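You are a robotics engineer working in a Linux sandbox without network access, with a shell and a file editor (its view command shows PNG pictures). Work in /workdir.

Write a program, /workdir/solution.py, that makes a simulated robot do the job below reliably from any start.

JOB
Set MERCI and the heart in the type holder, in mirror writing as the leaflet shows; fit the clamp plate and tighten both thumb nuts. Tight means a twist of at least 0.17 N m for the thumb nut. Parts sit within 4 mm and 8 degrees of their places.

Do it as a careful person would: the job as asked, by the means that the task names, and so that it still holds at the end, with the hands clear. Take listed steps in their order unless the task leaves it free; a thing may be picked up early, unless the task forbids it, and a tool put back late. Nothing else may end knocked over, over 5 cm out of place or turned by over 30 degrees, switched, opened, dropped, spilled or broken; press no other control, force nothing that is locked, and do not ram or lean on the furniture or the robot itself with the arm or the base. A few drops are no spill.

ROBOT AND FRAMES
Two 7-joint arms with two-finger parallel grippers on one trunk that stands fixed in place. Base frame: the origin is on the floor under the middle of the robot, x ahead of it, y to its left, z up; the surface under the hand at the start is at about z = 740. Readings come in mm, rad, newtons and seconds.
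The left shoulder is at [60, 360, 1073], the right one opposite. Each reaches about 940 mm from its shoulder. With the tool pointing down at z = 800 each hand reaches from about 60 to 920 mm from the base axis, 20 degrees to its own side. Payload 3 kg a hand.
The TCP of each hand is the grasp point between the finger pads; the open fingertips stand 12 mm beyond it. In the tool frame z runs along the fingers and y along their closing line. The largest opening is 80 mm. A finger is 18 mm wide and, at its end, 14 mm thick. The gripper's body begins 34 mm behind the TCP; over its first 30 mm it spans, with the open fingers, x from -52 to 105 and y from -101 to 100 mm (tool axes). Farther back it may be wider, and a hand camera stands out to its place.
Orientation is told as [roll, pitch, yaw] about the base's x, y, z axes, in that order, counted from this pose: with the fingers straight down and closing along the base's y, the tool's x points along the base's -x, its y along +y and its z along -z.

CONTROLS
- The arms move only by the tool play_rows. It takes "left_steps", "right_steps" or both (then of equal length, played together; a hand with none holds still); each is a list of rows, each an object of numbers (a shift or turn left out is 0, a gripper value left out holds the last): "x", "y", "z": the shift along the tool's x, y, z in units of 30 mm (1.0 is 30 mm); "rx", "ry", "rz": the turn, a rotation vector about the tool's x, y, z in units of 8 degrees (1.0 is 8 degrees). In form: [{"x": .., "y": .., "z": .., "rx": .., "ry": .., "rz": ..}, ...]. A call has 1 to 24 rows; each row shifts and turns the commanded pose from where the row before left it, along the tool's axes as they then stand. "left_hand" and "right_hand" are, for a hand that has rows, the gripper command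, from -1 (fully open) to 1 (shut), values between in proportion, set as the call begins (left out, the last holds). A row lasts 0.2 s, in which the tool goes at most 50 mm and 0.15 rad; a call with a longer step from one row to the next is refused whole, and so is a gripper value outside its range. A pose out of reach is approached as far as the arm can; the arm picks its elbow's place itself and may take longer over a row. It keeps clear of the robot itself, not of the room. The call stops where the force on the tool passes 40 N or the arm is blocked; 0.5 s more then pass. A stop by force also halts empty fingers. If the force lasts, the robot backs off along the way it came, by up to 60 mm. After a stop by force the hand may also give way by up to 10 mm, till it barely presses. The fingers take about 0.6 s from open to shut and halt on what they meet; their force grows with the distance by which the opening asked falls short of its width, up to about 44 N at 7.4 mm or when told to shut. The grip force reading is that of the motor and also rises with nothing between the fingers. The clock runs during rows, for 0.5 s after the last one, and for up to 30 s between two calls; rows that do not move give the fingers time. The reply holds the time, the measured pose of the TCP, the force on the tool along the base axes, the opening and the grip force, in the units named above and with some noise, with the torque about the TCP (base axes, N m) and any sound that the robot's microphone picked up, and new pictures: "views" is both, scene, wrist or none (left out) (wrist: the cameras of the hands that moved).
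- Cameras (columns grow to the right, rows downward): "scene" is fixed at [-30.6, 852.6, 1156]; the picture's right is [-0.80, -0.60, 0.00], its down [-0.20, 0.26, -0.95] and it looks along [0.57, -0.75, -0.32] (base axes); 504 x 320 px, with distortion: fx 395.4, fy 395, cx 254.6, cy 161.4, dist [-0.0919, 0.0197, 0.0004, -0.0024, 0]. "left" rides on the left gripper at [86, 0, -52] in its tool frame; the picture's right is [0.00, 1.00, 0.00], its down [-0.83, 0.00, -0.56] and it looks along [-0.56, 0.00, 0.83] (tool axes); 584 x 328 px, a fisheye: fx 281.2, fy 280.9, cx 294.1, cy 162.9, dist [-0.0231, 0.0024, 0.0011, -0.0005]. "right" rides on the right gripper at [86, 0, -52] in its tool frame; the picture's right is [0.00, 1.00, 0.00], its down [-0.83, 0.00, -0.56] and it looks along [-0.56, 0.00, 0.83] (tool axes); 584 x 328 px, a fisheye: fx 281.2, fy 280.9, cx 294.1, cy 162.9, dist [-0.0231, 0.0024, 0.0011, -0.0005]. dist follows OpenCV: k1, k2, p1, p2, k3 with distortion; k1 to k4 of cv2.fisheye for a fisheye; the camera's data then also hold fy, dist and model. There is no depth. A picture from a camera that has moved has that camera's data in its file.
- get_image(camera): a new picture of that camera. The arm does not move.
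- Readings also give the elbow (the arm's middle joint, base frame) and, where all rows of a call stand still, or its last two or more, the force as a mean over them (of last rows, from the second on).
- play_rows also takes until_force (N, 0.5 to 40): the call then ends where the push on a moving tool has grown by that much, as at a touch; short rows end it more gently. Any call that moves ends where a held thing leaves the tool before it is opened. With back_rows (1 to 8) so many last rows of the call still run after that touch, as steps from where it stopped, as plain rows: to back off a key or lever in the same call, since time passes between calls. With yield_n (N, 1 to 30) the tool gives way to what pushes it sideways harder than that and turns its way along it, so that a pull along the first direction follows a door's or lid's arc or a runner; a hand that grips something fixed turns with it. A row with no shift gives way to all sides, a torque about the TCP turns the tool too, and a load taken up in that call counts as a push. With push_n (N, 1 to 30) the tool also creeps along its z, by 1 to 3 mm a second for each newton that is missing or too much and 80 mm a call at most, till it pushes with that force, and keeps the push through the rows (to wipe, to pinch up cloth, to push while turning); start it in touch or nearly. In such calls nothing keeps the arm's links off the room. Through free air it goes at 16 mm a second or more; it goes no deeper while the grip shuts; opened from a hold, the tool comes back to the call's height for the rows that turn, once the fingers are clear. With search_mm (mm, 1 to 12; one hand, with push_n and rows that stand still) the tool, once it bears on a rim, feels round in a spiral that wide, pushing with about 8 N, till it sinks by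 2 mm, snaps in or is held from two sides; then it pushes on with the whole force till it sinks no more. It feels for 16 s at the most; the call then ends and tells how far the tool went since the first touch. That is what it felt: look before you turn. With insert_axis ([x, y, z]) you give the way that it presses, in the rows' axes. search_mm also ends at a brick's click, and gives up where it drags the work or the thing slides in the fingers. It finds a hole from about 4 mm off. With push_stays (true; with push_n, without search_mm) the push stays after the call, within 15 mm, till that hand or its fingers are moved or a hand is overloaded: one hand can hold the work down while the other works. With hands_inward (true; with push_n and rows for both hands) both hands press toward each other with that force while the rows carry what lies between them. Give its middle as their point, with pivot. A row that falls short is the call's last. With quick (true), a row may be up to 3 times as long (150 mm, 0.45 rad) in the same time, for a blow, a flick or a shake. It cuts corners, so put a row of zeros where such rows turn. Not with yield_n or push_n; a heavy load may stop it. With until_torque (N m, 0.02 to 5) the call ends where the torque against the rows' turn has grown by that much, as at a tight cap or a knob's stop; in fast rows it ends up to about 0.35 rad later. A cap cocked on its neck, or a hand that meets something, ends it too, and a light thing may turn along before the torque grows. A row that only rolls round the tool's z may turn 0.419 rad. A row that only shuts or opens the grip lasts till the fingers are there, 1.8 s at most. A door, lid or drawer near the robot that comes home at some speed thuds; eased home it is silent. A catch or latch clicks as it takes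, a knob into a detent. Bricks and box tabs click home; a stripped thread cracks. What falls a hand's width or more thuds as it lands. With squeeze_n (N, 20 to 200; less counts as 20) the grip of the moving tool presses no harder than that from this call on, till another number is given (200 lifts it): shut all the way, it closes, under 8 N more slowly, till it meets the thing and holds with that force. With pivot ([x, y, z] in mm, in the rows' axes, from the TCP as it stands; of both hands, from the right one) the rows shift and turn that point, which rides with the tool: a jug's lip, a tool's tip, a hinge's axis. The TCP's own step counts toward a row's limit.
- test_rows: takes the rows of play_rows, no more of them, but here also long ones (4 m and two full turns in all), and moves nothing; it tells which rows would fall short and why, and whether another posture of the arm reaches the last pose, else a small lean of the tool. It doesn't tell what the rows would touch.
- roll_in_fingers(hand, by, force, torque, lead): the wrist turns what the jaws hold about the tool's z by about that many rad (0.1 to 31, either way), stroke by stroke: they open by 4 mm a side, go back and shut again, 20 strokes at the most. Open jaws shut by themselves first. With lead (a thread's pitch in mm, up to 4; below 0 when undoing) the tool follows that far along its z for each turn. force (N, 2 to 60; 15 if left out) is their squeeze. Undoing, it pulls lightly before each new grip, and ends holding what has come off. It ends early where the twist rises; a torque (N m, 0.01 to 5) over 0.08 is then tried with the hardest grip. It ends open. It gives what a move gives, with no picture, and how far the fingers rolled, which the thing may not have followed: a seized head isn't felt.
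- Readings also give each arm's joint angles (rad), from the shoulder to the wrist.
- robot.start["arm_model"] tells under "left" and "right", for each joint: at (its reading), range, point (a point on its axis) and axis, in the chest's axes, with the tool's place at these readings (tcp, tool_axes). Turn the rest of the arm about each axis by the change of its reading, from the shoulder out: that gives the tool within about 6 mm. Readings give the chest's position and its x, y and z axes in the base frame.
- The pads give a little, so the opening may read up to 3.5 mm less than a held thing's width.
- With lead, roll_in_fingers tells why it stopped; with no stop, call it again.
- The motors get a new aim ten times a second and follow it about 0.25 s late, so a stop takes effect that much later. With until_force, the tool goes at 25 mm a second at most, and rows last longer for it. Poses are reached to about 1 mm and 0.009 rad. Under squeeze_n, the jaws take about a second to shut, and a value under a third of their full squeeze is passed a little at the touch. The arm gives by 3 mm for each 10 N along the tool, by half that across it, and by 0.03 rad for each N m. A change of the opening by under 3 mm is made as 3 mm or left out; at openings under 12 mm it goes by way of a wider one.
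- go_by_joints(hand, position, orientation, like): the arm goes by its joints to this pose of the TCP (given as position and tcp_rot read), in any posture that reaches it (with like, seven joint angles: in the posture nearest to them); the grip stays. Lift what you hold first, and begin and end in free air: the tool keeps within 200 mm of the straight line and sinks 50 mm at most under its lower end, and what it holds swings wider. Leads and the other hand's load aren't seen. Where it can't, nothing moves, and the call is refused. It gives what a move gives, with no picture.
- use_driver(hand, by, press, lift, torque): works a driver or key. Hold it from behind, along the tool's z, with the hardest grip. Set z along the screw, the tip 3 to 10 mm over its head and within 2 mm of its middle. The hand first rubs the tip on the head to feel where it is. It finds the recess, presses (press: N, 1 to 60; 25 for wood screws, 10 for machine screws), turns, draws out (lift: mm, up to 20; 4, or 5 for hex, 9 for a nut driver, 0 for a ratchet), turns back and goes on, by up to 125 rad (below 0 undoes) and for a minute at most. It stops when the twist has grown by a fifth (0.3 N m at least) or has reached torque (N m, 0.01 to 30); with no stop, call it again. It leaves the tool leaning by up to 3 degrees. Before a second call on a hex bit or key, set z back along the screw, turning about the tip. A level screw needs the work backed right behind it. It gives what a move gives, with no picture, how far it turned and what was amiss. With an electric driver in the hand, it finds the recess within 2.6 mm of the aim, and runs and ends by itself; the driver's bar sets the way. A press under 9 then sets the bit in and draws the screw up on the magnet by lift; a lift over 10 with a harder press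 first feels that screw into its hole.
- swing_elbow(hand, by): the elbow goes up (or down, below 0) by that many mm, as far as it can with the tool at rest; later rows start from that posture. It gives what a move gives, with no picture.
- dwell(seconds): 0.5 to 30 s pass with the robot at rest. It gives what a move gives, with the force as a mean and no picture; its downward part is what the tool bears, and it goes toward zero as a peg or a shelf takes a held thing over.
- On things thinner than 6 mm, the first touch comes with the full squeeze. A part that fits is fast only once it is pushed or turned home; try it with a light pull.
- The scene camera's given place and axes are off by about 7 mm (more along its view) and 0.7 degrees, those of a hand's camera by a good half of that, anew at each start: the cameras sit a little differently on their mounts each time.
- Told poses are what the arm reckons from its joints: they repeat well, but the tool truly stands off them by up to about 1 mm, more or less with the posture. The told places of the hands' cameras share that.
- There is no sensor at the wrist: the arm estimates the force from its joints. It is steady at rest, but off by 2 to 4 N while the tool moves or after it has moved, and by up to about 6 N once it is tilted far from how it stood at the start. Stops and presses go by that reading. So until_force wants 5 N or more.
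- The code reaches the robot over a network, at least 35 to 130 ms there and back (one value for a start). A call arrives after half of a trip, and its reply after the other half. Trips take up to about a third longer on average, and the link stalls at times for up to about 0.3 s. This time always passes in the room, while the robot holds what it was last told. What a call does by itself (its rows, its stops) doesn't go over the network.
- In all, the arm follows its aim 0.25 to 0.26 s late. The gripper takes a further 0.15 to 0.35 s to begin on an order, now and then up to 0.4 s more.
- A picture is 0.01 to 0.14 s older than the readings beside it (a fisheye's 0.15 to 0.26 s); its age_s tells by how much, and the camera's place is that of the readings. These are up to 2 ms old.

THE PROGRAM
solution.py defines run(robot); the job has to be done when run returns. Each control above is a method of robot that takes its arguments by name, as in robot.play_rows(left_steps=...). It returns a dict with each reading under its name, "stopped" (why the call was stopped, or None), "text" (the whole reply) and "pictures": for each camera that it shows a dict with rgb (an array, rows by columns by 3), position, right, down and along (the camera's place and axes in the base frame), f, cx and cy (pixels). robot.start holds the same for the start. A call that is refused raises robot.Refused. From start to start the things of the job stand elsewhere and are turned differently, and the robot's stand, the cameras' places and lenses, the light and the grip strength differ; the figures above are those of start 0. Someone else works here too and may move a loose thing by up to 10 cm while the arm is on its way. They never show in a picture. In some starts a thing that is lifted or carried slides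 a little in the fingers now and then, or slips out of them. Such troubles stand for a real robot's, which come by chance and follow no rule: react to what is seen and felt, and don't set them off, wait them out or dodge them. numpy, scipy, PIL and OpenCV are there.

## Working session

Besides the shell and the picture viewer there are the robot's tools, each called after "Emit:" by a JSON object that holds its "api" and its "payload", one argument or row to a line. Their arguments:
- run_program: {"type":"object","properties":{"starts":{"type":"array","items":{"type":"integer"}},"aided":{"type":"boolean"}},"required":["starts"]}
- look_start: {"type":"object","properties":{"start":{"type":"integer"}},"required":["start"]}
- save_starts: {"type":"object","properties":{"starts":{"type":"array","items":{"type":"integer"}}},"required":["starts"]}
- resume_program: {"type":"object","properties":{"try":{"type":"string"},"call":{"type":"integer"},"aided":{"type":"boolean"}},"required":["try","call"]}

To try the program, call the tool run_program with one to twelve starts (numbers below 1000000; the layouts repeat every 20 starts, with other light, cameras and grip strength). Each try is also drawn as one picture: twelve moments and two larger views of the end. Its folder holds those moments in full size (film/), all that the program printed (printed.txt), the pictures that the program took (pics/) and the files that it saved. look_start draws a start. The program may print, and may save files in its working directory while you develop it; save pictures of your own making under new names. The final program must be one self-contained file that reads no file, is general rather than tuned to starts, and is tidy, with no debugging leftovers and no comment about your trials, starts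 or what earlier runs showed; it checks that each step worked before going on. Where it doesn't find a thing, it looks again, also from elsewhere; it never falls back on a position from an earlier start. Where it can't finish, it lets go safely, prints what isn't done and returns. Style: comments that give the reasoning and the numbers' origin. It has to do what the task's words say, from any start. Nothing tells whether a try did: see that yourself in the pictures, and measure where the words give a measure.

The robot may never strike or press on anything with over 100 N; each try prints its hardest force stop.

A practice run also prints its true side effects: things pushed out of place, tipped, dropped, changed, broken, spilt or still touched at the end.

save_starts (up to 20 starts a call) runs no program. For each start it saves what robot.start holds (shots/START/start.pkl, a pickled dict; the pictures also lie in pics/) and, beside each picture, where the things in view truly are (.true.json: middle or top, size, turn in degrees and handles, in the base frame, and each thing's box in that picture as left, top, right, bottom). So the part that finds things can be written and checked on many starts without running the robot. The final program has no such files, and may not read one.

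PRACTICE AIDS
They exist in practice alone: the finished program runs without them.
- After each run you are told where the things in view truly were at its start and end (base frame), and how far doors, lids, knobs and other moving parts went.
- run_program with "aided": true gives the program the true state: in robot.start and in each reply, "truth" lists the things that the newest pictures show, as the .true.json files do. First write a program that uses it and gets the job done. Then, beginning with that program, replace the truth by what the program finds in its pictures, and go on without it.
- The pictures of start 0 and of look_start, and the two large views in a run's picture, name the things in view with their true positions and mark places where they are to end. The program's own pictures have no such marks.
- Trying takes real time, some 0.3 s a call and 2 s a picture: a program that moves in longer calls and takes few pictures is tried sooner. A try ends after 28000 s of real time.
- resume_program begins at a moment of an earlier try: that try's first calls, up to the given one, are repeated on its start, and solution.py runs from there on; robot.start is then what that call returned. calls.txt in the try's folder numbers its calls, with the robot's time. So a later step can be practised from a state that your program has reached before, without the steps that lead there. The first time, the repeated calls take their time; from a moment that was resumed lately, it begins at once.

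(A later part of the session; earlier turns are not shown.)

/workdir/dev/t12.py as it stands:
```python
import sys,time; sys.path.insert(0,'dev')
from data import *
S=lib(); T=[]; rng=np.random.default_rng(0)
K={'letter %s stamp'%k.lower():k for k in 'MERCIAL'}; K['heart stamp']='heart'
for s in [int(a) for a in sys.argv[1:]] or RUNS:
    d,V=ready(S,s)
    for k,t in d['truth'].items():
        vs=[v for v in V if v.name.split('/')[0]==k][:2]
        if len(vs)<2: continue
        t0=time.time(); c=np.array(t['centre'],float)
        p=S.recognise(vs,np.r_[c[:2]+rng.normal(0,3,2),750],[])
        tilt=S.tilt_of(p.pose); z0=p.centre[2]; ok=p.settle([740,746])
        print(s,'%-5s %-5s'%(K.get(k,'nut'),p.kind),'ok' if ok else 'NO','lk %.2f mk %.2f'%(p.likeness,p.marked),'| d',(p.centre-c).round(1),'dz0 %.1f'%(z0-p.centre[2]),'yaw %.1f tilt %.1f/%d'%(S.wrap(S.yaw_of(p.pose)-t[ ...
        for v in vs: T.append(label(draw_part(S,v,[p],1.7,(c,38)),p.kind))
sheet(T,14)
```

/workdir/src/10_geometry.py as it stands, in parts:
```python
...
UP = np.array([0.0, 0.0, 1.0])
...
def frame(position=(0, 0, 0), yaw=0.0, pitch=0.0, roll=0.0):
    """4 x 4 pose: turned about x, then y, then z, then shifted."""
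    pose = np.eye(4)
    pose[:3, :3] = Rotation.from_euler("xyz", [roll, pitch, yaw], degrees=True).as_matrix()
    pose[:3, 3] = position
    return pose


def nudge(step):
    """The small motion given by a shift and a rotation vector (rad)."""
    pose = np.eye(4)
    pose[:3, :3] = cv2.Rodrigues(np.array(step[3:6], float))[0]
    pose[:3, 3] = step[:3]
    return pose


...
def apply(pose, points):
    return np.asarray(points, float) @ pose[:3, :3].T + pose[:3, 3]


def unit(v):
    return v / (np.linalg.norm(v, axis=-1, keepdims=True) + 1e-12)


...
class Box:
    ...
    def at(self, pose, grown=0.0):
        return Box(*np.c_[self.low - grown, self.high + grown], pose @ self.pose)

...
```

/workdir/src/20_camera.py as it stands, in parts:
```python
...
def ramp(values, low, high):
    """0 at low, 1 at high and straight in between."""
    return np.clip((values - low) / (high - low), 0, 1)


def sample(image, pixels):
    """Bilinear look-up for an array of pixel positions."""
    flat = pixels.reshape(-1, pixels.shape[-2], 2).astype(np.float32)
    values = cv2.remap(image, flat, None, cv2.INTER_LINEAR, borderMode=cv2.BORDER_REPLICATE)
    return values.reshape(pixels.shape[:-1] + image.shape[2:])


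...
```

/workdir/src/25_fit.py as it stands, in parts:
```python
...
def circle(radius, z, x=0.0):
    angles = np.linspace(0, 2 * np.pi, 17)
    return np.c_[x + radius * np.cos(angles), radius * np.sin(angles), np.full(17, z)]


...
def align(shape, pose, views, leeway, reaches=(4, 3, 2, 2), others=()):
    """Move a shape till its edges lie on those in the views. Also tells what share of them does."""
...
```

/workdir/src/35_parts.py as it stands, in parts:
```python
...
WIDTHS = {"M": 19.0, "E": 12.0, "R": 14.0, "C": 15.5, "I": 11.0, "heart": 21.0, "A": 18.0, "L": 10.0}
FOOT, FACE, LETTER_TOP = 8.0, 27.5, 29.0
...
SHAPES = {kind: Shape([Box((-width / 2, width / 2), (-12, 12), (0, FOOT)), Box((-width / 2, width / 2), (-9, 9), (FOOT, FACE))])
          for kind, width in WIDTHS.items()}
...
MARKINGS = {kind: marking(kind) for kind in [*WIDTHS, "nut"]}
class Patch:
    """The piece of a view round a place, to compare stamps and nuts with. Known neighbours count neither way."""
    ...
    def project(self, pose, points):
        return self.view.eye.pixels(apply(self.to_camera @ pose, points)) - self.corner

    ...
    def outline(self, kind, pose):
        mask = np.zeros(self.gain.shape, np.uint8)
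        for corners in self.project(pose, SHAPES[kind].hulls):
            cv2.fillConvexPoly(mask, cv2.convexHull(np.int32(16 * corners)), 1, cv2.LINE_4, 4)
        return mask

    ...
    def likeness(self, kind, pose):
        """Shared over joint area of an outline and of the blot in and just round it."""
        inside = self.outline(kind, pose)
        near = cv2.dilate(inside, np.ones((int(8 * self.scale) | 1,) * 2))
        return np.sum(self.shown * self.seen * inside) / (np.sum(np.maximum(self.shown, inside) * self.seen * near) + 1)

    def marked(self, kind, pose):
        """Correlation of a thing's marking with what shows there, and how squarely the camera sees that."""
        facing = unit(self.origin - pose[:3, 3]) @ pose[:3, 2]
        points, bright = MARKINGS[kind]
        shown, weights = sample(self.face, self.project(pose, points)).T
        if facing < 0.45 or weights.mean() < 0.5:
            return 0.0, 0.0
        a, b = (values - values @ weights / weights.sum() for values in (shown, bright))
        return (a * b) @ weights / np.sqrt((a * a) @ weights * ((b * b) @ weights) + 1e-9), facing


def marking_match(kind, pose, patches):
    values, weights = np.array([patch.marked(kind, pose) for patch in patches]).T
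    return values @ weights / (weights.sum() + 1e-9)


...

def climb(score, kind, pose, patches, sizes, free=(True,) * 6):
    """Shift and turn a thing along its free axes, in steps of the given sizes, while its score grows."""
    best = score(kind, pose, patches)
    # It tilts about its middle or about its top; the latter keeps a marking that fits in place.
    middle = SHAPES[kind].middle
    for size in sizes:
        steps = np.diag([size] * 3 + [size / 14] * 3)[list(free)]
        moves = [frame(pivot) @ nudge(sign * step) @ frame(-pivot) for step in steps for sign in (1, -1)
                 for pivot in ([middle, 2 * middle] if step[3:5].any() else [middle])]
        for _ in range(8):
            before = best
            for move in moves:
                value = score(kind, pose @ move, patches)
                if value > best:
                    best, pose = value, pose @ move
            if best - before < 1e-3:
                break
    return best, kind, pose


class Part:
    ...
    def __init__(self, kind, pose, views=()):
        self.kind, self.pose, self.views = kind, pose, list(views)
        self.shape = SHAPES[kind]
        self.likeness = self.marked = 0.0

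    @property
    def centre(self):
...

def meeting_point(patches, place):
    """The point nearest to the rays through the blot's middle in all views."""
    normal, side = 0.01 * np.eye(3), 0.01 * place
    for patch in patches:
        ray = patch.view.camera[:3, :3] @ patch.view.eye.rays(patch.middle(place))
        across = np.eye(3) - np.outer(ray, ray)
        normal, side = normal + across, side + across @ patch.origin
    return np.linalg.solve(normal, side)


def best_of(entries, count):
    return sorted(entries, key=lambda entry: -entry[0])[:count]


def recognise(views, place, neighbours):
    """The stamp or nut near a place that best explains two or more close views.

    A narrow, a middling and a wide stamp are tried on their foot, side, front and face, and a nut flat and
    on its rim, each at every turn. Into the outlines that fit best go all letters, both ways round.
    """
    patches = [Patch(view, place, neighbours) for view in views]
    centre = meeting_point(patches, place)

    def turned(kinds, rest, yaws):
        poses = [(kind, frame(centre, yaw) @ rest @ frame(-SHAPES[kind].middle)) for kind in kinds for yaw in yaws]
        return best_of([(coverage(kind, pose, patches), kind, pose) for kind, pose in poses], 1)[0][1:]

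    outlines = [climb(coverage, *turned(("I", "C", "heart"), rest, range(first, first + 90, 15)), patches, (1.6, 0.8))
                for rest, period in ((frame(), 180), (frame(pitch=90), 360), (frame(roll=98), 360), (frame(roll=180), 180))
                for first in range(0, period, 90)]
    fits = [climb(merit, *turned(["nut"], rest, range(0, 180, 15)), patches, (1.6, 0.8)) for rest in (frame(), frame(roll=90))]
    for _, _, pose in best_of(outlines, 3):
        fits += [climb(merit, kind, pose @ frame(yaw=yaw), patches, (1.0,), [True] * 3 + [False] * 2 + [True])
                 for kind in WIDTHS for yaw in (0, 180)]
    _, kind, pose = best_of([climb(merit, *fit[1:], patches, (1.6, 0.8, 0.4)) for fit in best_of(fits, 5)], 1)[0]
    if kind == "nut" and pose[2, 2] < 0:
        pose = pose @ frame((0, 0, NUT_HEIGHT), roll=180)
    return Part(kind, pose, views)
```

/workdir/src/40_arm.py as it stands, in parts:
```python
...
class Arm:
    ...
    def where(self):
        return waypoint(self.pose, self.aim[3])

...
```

View /workdir/pics/m1.png

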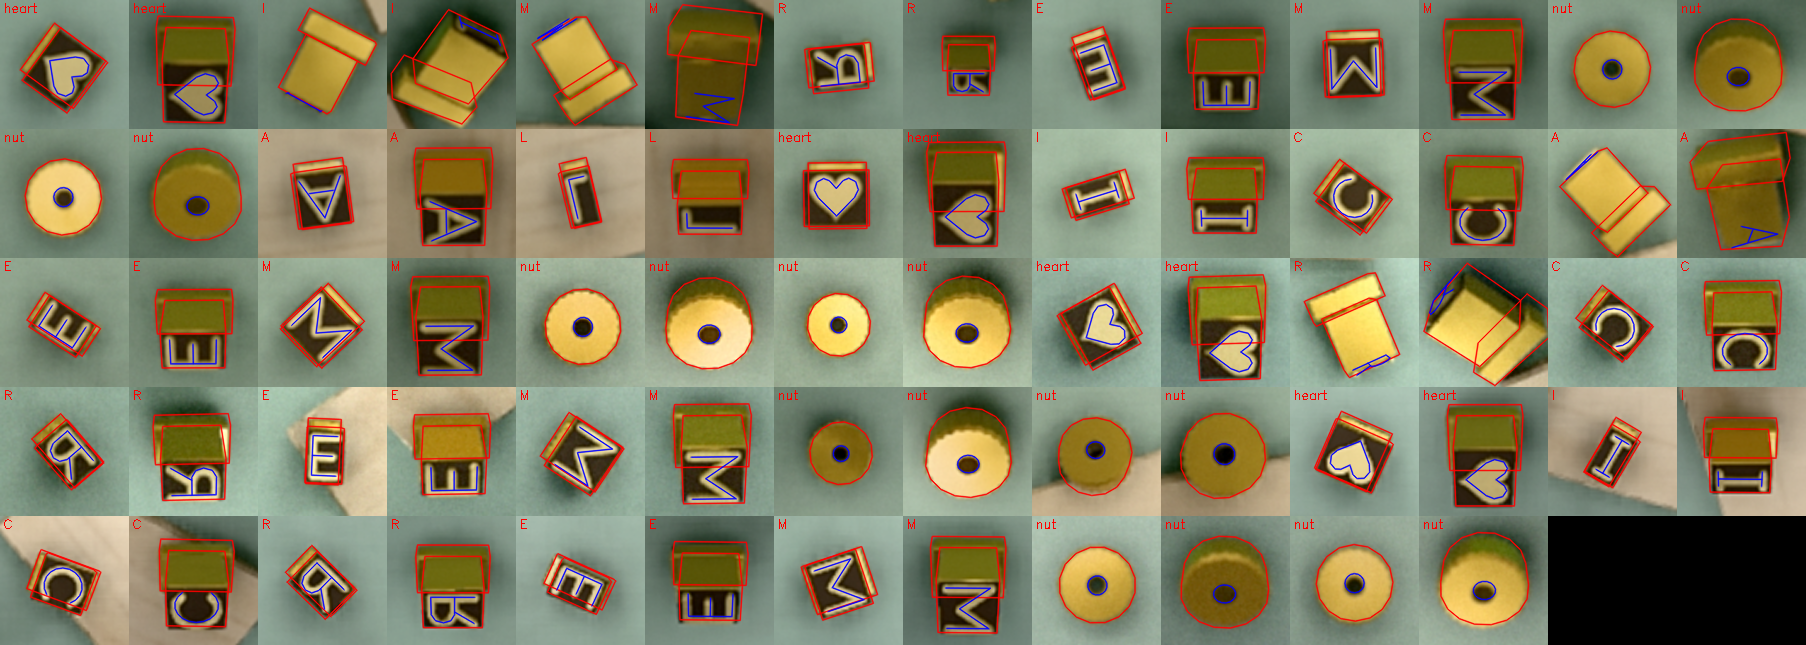

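```bash
cd /workdir; python3 - <<'E'
p='src/35_parts.py'; s=open(p).read()
s=s.replace('''        for corners in self.project(pose, SHAPES[kind].hulls):
''','''        shape = SHAPES[kind]
        # Blur widens a blot by about 3 %.
        for corners in self.project(pose, shape.middle + 1.03 * (shape.hulls - shape.middle)):
''')
s=s.replace('''        facing = unit(self.origin - pose[:3, 3]) @ pose[:3, 2]
        points, bright = MARKINGS[kind]
        shown, weights = sample(self.face, self.project(pose, points)).T
        if facing < 0.45 or weights.mean() < 0.5:
            return 0.0, 0.0
''','''        facing = ramp(unit(self.origin - apply(pose, (0, 0, FACE / 2))) @ pose[:3, 2], 0.5, 0.7)
        points, bright = MARKINGS[kind]
        shown, weights = sample(self.face, self.project(pose, points)).T
        if not facing or weights.mean() < 0.5:
            return 0.0, 0.0
''').replace("return values @ weights / (weights.sum() + 1e-9)","return values @ weights / max(1, weights.sum())")
a=s.index("def climb("); b=s.index("def meeting_point")
s=s[:a]+'''# Which shifts and turns are free, along and about x, y and z.
ALL, SLIDING, LEVEL = np.array([(1, 1, 1, 1, 1, 1), (1, 1, 0, 0, 0, 1), (1, 1, 1, 0, 0, 1)], bool)


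def climb(score, kind, pose, patches, sizes, free=ALL, axes=np.eye(4)):
    """Shift and turn a thing along the free ones of some axes, in steps of the given sizes, while its score grows."""
    best = score(kind, pose, patches)
    own = np.kron(np.eye(2), axes[:3, :3].T @ pose[:3, :3])
    # It turns about its middle or about its top; the latter keeps a marking that fits in place.
    middle = SHAPES[kind].middle
    for size in sizes:
        moves = [frame(pivot) @ nudge(sign * step) @ frame(-pivot)
                 for step in np.diag([size] * 3 + [size / 14] * 3)[free] @ own for sign in (1, -1)
                 for pivot in ([middle, 2 * middle] if step[3:].any() else [middle])]
        for _ in range(8):
            before = best
            for move in moves:
                value = score(kind, pose @ move, patches)
                if value > best:
                    best, pose = value, pose @ move
            if best - before < 1e-3:
                break
    return best, kind, pose


def rested(kind, pose):
    """The nearest pose, with the same middle, in which a thing can rest on level ground."""
    # On its front or back a stamp is tilted by 8 degrees, since its foot stands out.
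    sides = circle(1, 0) if kind == "nut" else [(1, 0, 0), (-1, 0, 0), (0, 0.99, -0.14), (0, -0.99, -0.14)]
    up = max(np.vstack([UP, -UP, sides]) @ pose[:3, :3].T, key=lambda way: way[2])
    middle = apply(pose, SHAPES[kind].middle)
    turn = unit(np.cross(up, UP)) * np.arccos(min(1, up[2] / np.linalg.norm(up)))
    return frame(middle) @ nudge(np.r_[0, 0, 0, turn]) @ frame(-middle) @ pose


class Part:
    """A loose thing with its pose and the close views that it was found in."""

    def __init__(self, kind, pose, views=()):
        self.kind, self.pose, self.views = kind, pose, list(views)
        self.shape = SHAPES[kind]
        self.likeness = self.marked = 0.0

    @property
    def centre(self):
        return apply(self.pose, self.shape.middle)

    @property
    def bottom(self):
        return apply(self.pose, self.shape.hulls)[..., 2].min()

    @property
    def named(self):
        """Whether its kind is certain. The outline of a stamp that hides its face tells only about how wide it is."""
        return self.kind not in WIDTHS or self.marked > 0.65

    def boxes(self, grown=0.0):
        return self.shape.at(self.pose, grown)

    def refit(self, views, neighbours, free=SLIDING, axes=np.eye(4)):
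        """Correct the pose along the free axes, and tell whether the views show the thing there."""
        if self.kind == "plate":
            self.pose, self.likeness = align(PLATE, self.pose, views, np.where(free, ANYHOW, 1e-5), (8, 5, 3, 2), neighbours)
            return self.likeness > 0.6
        patches = [Patch(view, self.centre, neighbours) for view in views]
        _, _, self.pose = climb(merit, self.kind, self.pose, patches, (1.6, 0.8, 0.4, 0.2), free, axes)
        self.likeness = np.mean([patch.likeness(self.kind, self.pose) for patch in patches])
        self.marked = marking_match(self.kind, self.pose, patches)
        return self.likeness > 0.8 or (self.likeness > 0.6 and self.marked > 0.65)

    def settle(self, levels, neighbours):
        """Put a thing that is nearly on one of the levels exactly on it; two views tell height only to 2 mm."""
        lift = min(np.array(levels) - self.bottom, key=abs)
        self.pose = frame((0, 0, lift if abs(lift) < 3.1 else 0)) @ self.pose
        return self.refit(self.views, neighbours)


'''+s[b:]
s=s.replace('''(1.0,), [True] * 3 + [False] * 2 + [True])
''','''(1.0,), LEVEL, pose)
''')
s=s.replace('''    _, kind, pose = best_of([climb(merit, *fit[1:], patches, (1.6, 0.8, 0.4)) for fit in best_of(fits, 5)], 1)[0]
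''','''    fits = [climb(merit, *fit[1:], patches, (1.6, 0.8, 0.4)) for fit in best_of(fits, 5)]
    # Most things rest flat; one is taken to lean on something only where that fits clearly better.
    resting = [climb(merit, kind, rested(kind, pose), patches, (1.6, 0.8, 0.4), LEVEL) for _, kind, pose in fits]
    _, kind, pose = best_of(resting + [(value - 0.06, kind, pose) for value, kind, pose in fits], 1)[0]
    DEBUG[:]=[best_of(resting,1)[0][0],best_of(fits,1)[0][0]]
''')
s+="DEBUG=[]\n"
open(p,'w').write(s)
p='dev/t12.py'; s=open(p).read()
s=s.replace("p.settle([740,746])","p.settle([740,746],[])").replace("==k][:2]","==k][:5 if t['tilt']>45 else 2]").replace("'%.1fs'%(time.time()-t0),","'%.1fs'%(time.time()-t0),'gain %.2f'%(S.DEBUG[1]-S.DEBUG[0]),")
open(p,'w').write(s)
E
(python3 dev/t12.py 0 11 14 16 > /tmp/a.txt) & (python3 dev/t12.py 18 2 5 6 7 > /tmp/b.txt); wait; cat /tmp/a.txt /tmp/b.txt | awk '{print}' | grep -v "tilt 0.0/0 .* gain -\?0.0[012] $"; cat /tmp/a.txt /tmp/b.txt | wc -l
```

```text
0 I     I     ok lk 0.85 mk 0.75 | d [ 0.6 -0.5  2.3] dz0 -2.3 yaw 144.5 tilt 82.9/90 1.9s gain 0.21 
0 C     C     ok lk 0.90 mk 0.00 | d [ 0.3 -0.2 -0.2] dz0 0.1 yaw 37.1 tilt 90.0/90 2.0s gain 0.01 
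11 E     E     ok lk 0.87 mk 0.88 | d [ 0.1 -0.6 -0.2] dz0 1.2 yaw -0.1 tilt 0.0/0 0.8s gain 0.03 
11 M     M     ok lk 0.86 mk 0.74 | d [ 0.5  0.3 -0.2] dz0 1.6 yaw 1.5 tilt 0.0/0 0.8s gain 0.03 
11 nut   L     NO lk 0.59 mk 0.52 | d [-52.6  34.8   2.6] dz0 0.0 yaw -46.7 tilt 77.3/0 1.7s gain 0.07 <<<<<
11 nut   nut   ok lk 0.92 mk 0.98 | d [1.1 0.6 1.1] dz0 -0.3 yaw 0.0 tilt 32.7/29 0.8s gain 0.19 
14 I     I     ok lk 0.86 mk 0.88 | d [ 0.4  0.1 -0.2] dz0 0.3 yaw -0.4 tilt 0.0/0 0.9s gain 0.03 
14 E     E     ok lk 0.86 mk 0.91 | d [ 0.9  0.1 -0.2] dz0 0.8 yaw 0.1 tilt 0.0/0 1.0s gain 0.03 
14 M     L     NO lk 0.45 mk 0.42 | d [0.9 1.1 5.7] dz0 -0.2 yaw 4.4 tilt 18.5/0 1.1s gain 0.33 <<<<<
14 nut   nut   ok lk 0.93 mk 0.91 | d [0.6 0.2 0.3] dz0 1.3 yaw 0.0 tilt 20.7/18 0.8s gain 0.12 
16 R     R     ok lk 0.90 mk 0.00 | d [ 1.5 -0.7  0. ] dz0 0.1 yaw 99.8 tilt 90.0/90 1.8s gain 0.01 
18 heart heart ok lk 0.87 mk 0.94 | d [ 0.9 -0.3 -0.4] dz0 -0.2 yaw -0.9 tilt 21.6/21 0.8s gain 0.48 
5 E     E     ok lk 0.88 mk 0.91 | d [ 0.1 -0.7 -0.2] dz0 0.9 yaw -0.8 tilt 17.7/18 0.9s gain 0.37 
7 I     I     ok lk 0.87 mk 0.00 | d [-0.1 -0.3  0.5] dz0 1.2 yaw -127.5 tilt 90.0/90 1.8s gain 0.00 
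7 nut   nut   ok lk 0.92 mk 0.97 | d [ 1.1 -0.7 -0.6] dz0 1.6 yaw 0.0 tilt 21.4/23 0.7s gain 0.11 
74
```

```bash
cd /workdir; cat src/ex3.py; for r in 011 012 013; do echo "== $r"; ls runs/${r}_start4; tail -n 25 runs/${r}_start4/printed.txt | cut -c1-260; done; tail -5 runs/013_start4/calls.txt | cut -c1-200
```

```text
def run(robot):
    A=mkarm(robot,'right'); A.aim[3]+=360; st(A)
    def nut(): return [(t['centre'][:2],t['yaw']) for t in truth(A) if t['name'] in('type holder',) or ('nut' in t['name'] and t['centre'][2]>760)]
    def at(d,z=0): return np.array([408.1,-39.0,779.5+z,266.4+d,0,0])
    for k,o in enumerate([dict(by=0.6,torque=0.2,lead=1),dict(by=0.6,torque=0.25,force=60,lead=1),dict(by=0.6,torque=0.3,force=60),dict(by=0.6,torque=0.4,force=60,lead=1)]):
        A.move([at(30)],10,opening=32)
        A.reply=robot.roll_in_fingers(hand='right',**o); A.aim=A.where; st(A,'roll'); tail(A); print(o,nut())
    A.move([at(0,4)],10,opening=32)
    jaws(A,0); st(A,'grip')
    for i in range(8):
        A.play([dict(z=2/30)]); st(A,'push%d'%i)
        if A.reply['stopped']: break
    jaws(A,32); st(A,'open')
== 011
calls.txt
film
film.png
pics
printed.txt
solution.py
25 t 387.8 back 0.02 shut 0.02 end -0.1 open -0.1 gap 24.0 [407.7 -39.  779.  233.5  -0.2  -0.1] [-1.1  0.9  0.6] None
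      type holder [463.0, 26.0, 757.0] -94.0 0 [740.0, 775.0]
      thumb nut [408.0, -39.0, 771.0] 102.0 0 [766.0, 777.0]
26 t 393.4 back 0.09 shut 0.09 end -0.03 open -0.02 gap 24.0 [407.7 -38.9 779.6 233.4   0.    0.1] [-1.4  0.2  1.3] None
      type holder [463.0, 26.0, 757.0] -94.0 0 [740.0, 775.0]
      thumb nut [408.0, -39.0, 771.0] 37.0 0 [765.0, 776.0]
27 t 399.8 back -0.01 shut 0.0 end -0.04 open -0.02 gap 24.0 [408.4 -38.5 779.  233.3   0.1   0. ] [-2.4  0.5  2.1] None
      type holder [463.0, 26.0, 757.0] -94.0 0 [740.0, 775.0]
      thumb nut [408.0, -39.0, 771.0] -29.0 0 [765.0, 776.0]
28 t 406.1 back -0.14 shut -0.12 end 0.12 open 0.14 gap 23.4 [407.9 -38.8 779.7 233.3   0.   -0.1] [-1.6  1.   0.6] None
      type holder [463.0, 26.0, 757.0] -94.0 0 [740.0, 775.0]
      thumb nut [408.0, -39.0, 771.0] -92.0 0 [765.0, 776.0]
29 t 412.3 back 0.05 shut 0.06 end -0.13 open -0.15 gap 23.4 [407.5 -38.9 779.4 233.6   0.1   0. ] [-2.1  1.2  0.5] None
      type holder [463.0, 26.0, 757.0] -94.0 0 [740.0, 775.0]
      thumb nut [408.0, -39.0, 770.0] -160.0 0 [765.0, 776.0]
30 t 418.1 back -0.02 shut -0.02 end 0.08 open 0.03 gap 23.7 [407.5 -39.  779.3 233.3   0.1   0.1] [-1.3  0.8 -0.3] None
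      type holder [463.0, 26.0, 757.0] -94.0 0 [740.0, 775.0]
      thumb nut [408.0, -39.0, 770.0] 134.0 0 [765.0, 776.0]
31 t 423.7 back 0.09 shut 0.06 end 0.29 open 0.08 gap 23.4 [407.8 -38.6 779.  233.7  -0.3  -0.1] [-0.5  0.3  1.9] None
      type holder [463.0, 26.0, 757.0] -94.0 0 [740.0, 775.0]
      thumb nut [408.0, -39.0, 770.0] 91.0 0 [765.0, 776.0]
32 t 429.3 back -0.04 shut -0.03 end -0.08 open -0.01 gap 23.4 [407.6 -38.7 779.  261.1  -0.2   0. ] [0.  1.6 1.4] stopped in row 5 (right hand): the torqu
      type holder [463.0, 26.0, 757.0] -94.0 0 [740.0, 775.0]
      thumb nut [408.0, -39.0, 770.0] 81.0 0 [765.0, 776.0]
   TEXT ["right joints allow a turn about the tool's z of: [6.283, -0.698]"]
== 012
calls.txt
film
film.png
pics
printed.txt
solution.py
               t=429.4 [407.8 -38.7 779.1 261.2  -0.2   0. ] F [-0.4, 0.6, 0.9] M [-0.06, -0.05, -0.01] gap 32.3 0.1 | None
0 20 shut [np.float64(-0.05), np.float64(-0.04)] end [np.float64(0.09), np.float64(-0.02), np.float64(-0.03), np.float64(-0.02)] open [np.float64(-0.05), np.float64(-0.05), np.float64(-0.06), np.float64(-0.06)] d 0.06 gap 24.0 [779.1 279.6] 279.6 [-0.5  0.5  0
1 20 shut [np.float64(-0.06), np.float64(-0.08)] end [np.float64(0.06), np.float64(-0.03), np.float64(-0.03), np.float64(-0.04)] open [np.float64(-0.15), np.float64(-0.16), np.float64(-0.15), np.float64(-0.15)] d 0.14 gap 24.0 [779.7 279.7] 279.7 [-3.3 -2.   1
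2 20 shut [np.float64(-0.08), np.float64(-0.08)] end [np.float64(0.16), np.float64(0.05), np.float64(-0.01), np.float64(0.01)] open [np.float64(0.02), np.float64(0.02), np.float64(0.02), np.float64(0.02)] d 0.03 gap 24.0 [779.5 279.8] 279.6 [-0.5  1.2  0. ] [(
3 40 shut [np.float64(-0.1), np.float64(-0.11)] end [np.float64(-0.2), np.float64(-0.14), np.float64(-0.22), np.float64(-0.2)] open [np.float64(-0.13), np.float64(-0.15), np.float64(-0.13), np.float64(-0.13)] d -0.05 gap 23.4 [779.3 259.8] 259.7 [-0.3  1.3  0.
4 40 shut [np.float64(-0.09), np.float64(-0.03)] end [np.float64(-0.21), np.float64(-0.22), np.float64(-0.3), np.float64(-0.28)] open [np.float64(-0.23), np.float64(-0.22), np.float64(-0.23), np.float64(-0.24)] d -0.02 gap 23.4 [779.3 259.2] 259.7 [-2.9  3.8  
5 66 shut [np.float64(0.12), np.float64(0.1)] end [np.float64(-0.01), np.float64(-0.07), np.float64(-0.07), np.float64(0.01)] open [np.float64(-0.08), np.float64(-0.07), np.float64(-0.06), np.float64(-0.08)] d 0.04 gap 24.0 [779.3 233.6] 233.6 [-3.3  2.3  0.8]
6 66 shut [np.float64(0.17), np.float64(0.16)] end [np.float64(0.02), np.float64(0.04), np.float64(-0.05), np.float64(-0.05)] open [np.float64(0.0), np.float64(-0.01), np.float64(-0.01), np.float64(-0.01)] d -0.00 gap 24.0 [779.3 233.3] 233.3 [-3.6  2.5  0.5] 
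7 30 shut [np.float64(0.16), np.float64(0.13)] end [np.float64(0.24), np.float64(0.13), np.float64(0.12), np.float64(0.13)] open [np.float64(0.13), np.float64(0.14), np.float64(0.14), np.float64(0.14)] d 0.02 gap 24.0 [779.3 269.5] 269.5 [-0.6 -0.3  1.7] [([46
8 30 shut [np.float64(0.05), np.float64(0.05)] end [np.float64(0.14), np.float64(0.12), np.float64(0.08), np.float64(0.08)] open [np.float64(0.01), np.float64(0.02), np.float64(0.01), np.float64(0.01)] d 0.09 gap 24.0 [776.7 269.9] 269.8 [-2.3 -1.9  9.6] [([46
9 30 shut [np.float64(-0.07), np.float64(-0.04)] end [np.float64(0.17), np.float64(0.17), np.float64(0.01), np.float64(-0.08)] open [np.float64(-0.05), np.float64(-0.05), np.float64(-0.06), np.float64(-0.04)] d 0.12 gap 24.0 [776.8 269.8] 269.9 [-1.   2.9  8. 
   TEXT []
== 013
calls.txt
film
film.png
pics
printed.txt
solution.py
               t=429.4 [407.8 -38.8 778.8 261.2  -0.2   0. ] F [-0.4, 0.6, 0.9] M [-0.06, -0.05, -0.01] gap 32.3 0.1 | None
roll           t=443.1 [407.8 -38.8 779.6 295.8   0.    0. ] F [-1.4, 0.1, 0.5] M [0.12, -0.24, 0.11] gap 37.4 0.1 | the twist at the wrist rose to the torque asked for
   TEXT ['fingers rolled: 0.035', 'strokes: 2', 'stopped: the twist at the wrist rose to the torque asked for']
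{'by': 0.6, 'torque': 0.2, 'lead': 1} [([463.0, 26.0], -94.0), ([408.0, -39.0], 81.0)]
roll           t=457.3 [407.8 -38.7 779.5 294.6   0.    0.1] F [-0.7, 0.7, 0.4] M [-0.22, -0.11, 0.16] gap 36.2 0.0 | the twist at the wrist rose to the torque asked for
   TEXT ['fingers rolled: 0.017', 'strokes: 2', 'stopped: the twist at the wrist rose to the torque asked for']
{'by': 0.6, 'torque': 0.25, 'force': 60, 'lead': 1} [([463.0, 26.0], -94.0), ([408.0, -39.0], 80.0)]
roll           t=471.9 [407.8 -38.7 779.6 292.   -0.1   0.1] F [0.1, 0.7, 1.0] M [0.03, -0.11, -0.08] gap 36.2 0.1 | the twist at the wrist rose to the torque asked for
   TEXT ['fingers rolled: 0.035', 'strokes: 2', 'stopped: the twist at the wrist rose to the torque asked for']
{'by': 0.6, 'torque': 0.3, 'force': 60} [([463.0, 26.0], -94.0), ([408.0, -39.0], 78.0)]
roll           t=487.7 [407.7 -38.6 779.4 263.   -0.1   0. ] F [-1.7, 1.0, 0.5] M [0.02, -0.37, 0.03] gap 36.5 0.0 | None
   TEXT ['fingers rolled: 0.593', 'strokes: 2']
{'by': 0.6, 'torque': 0.4, 'force': 60, 'lead': 1} [([463.0, 25.0], -94.0), ([408.0, -39.0], 77.0)]
grip           t=490.4 [407.7 -39.  783.9 266.6  -0.2   0. ] F [-2.4, 1.2, 0.9] M [-0.07, -0.09, -0.21] gap 23.4 29.4 | None
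push0          t=491.3 [407.7 -39.  783.9 266.6  -0.2   0. ] F [-3.1, -0.7, 6.8] M [-0.09, -0.13, -0.11] gap 23.4 29.1 | None
push1          t=492.1 [407.9 -39.  783.9 266.6  -0.1   0. ] F [-3.6, -2.3, 12.5] M [-0.1, -0.12, -0.13] gap 23.4 29.2 | None
push2          t=492.9 [407.8 -38.8 783.  266.5  -0.1   0. ] F [-4.6, -3.0, 16.2] M [-0.04, -0.03, -0.15] gap 23.4 29.1 | None
push3          t=493.7 [408.  -38.4 781.6 266.4  -0.1   0.1] F [-4.4, -2.3, 16.1] M [-0.08, -0.07, -0.12] gap 23.4 29.0 | None
push4          t=494.6 [408.1 -38.6 781.  266.5   0.    0.1] F [-6.0, -1.2, 21.0] M [-0.04, -0.09, -0.13] gap 23.7 29.0 | None
push5          t=495.4 [408.2 -38.5 780.7 266.5   0.    0.1] F [-6.6, -2.5, 25.3] M [-0.05, -0.09, -0.13] gap 23.7 28.8 | None
push6          t=496.2 [408.2 -38.5 780.5 266.5   0.    0.1] F [-7.1, -3.7, 31.2] M [-0.07, -0.06, -0.11] gap 23.7 28.7 | None
push7          t=497.2 [408.3 -38.8 776.6 266.5   0.    0. ] F [-3.6, -2.4, 1.4] M [0.03, -0.22, 0.04] gap 23.7 28.3 | stopped in row 1 (right hand): the force on the tool passed its limit at 59 N (the readings are from after the stop); the commanded pose is n
open           t=498.4 [408.4 -38.8 776.6 266.5   0.    0. ] F [-1.0, 0.9, 0.7] M [-0.08, -0.22, 0.05] gap 31.7 0.0 | None
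327 494.6 s play_rows
328 495.4 s play_rows
329 496.2 s play_rows
330 497.2 s play_rows
331 498.4 s play_rows
```

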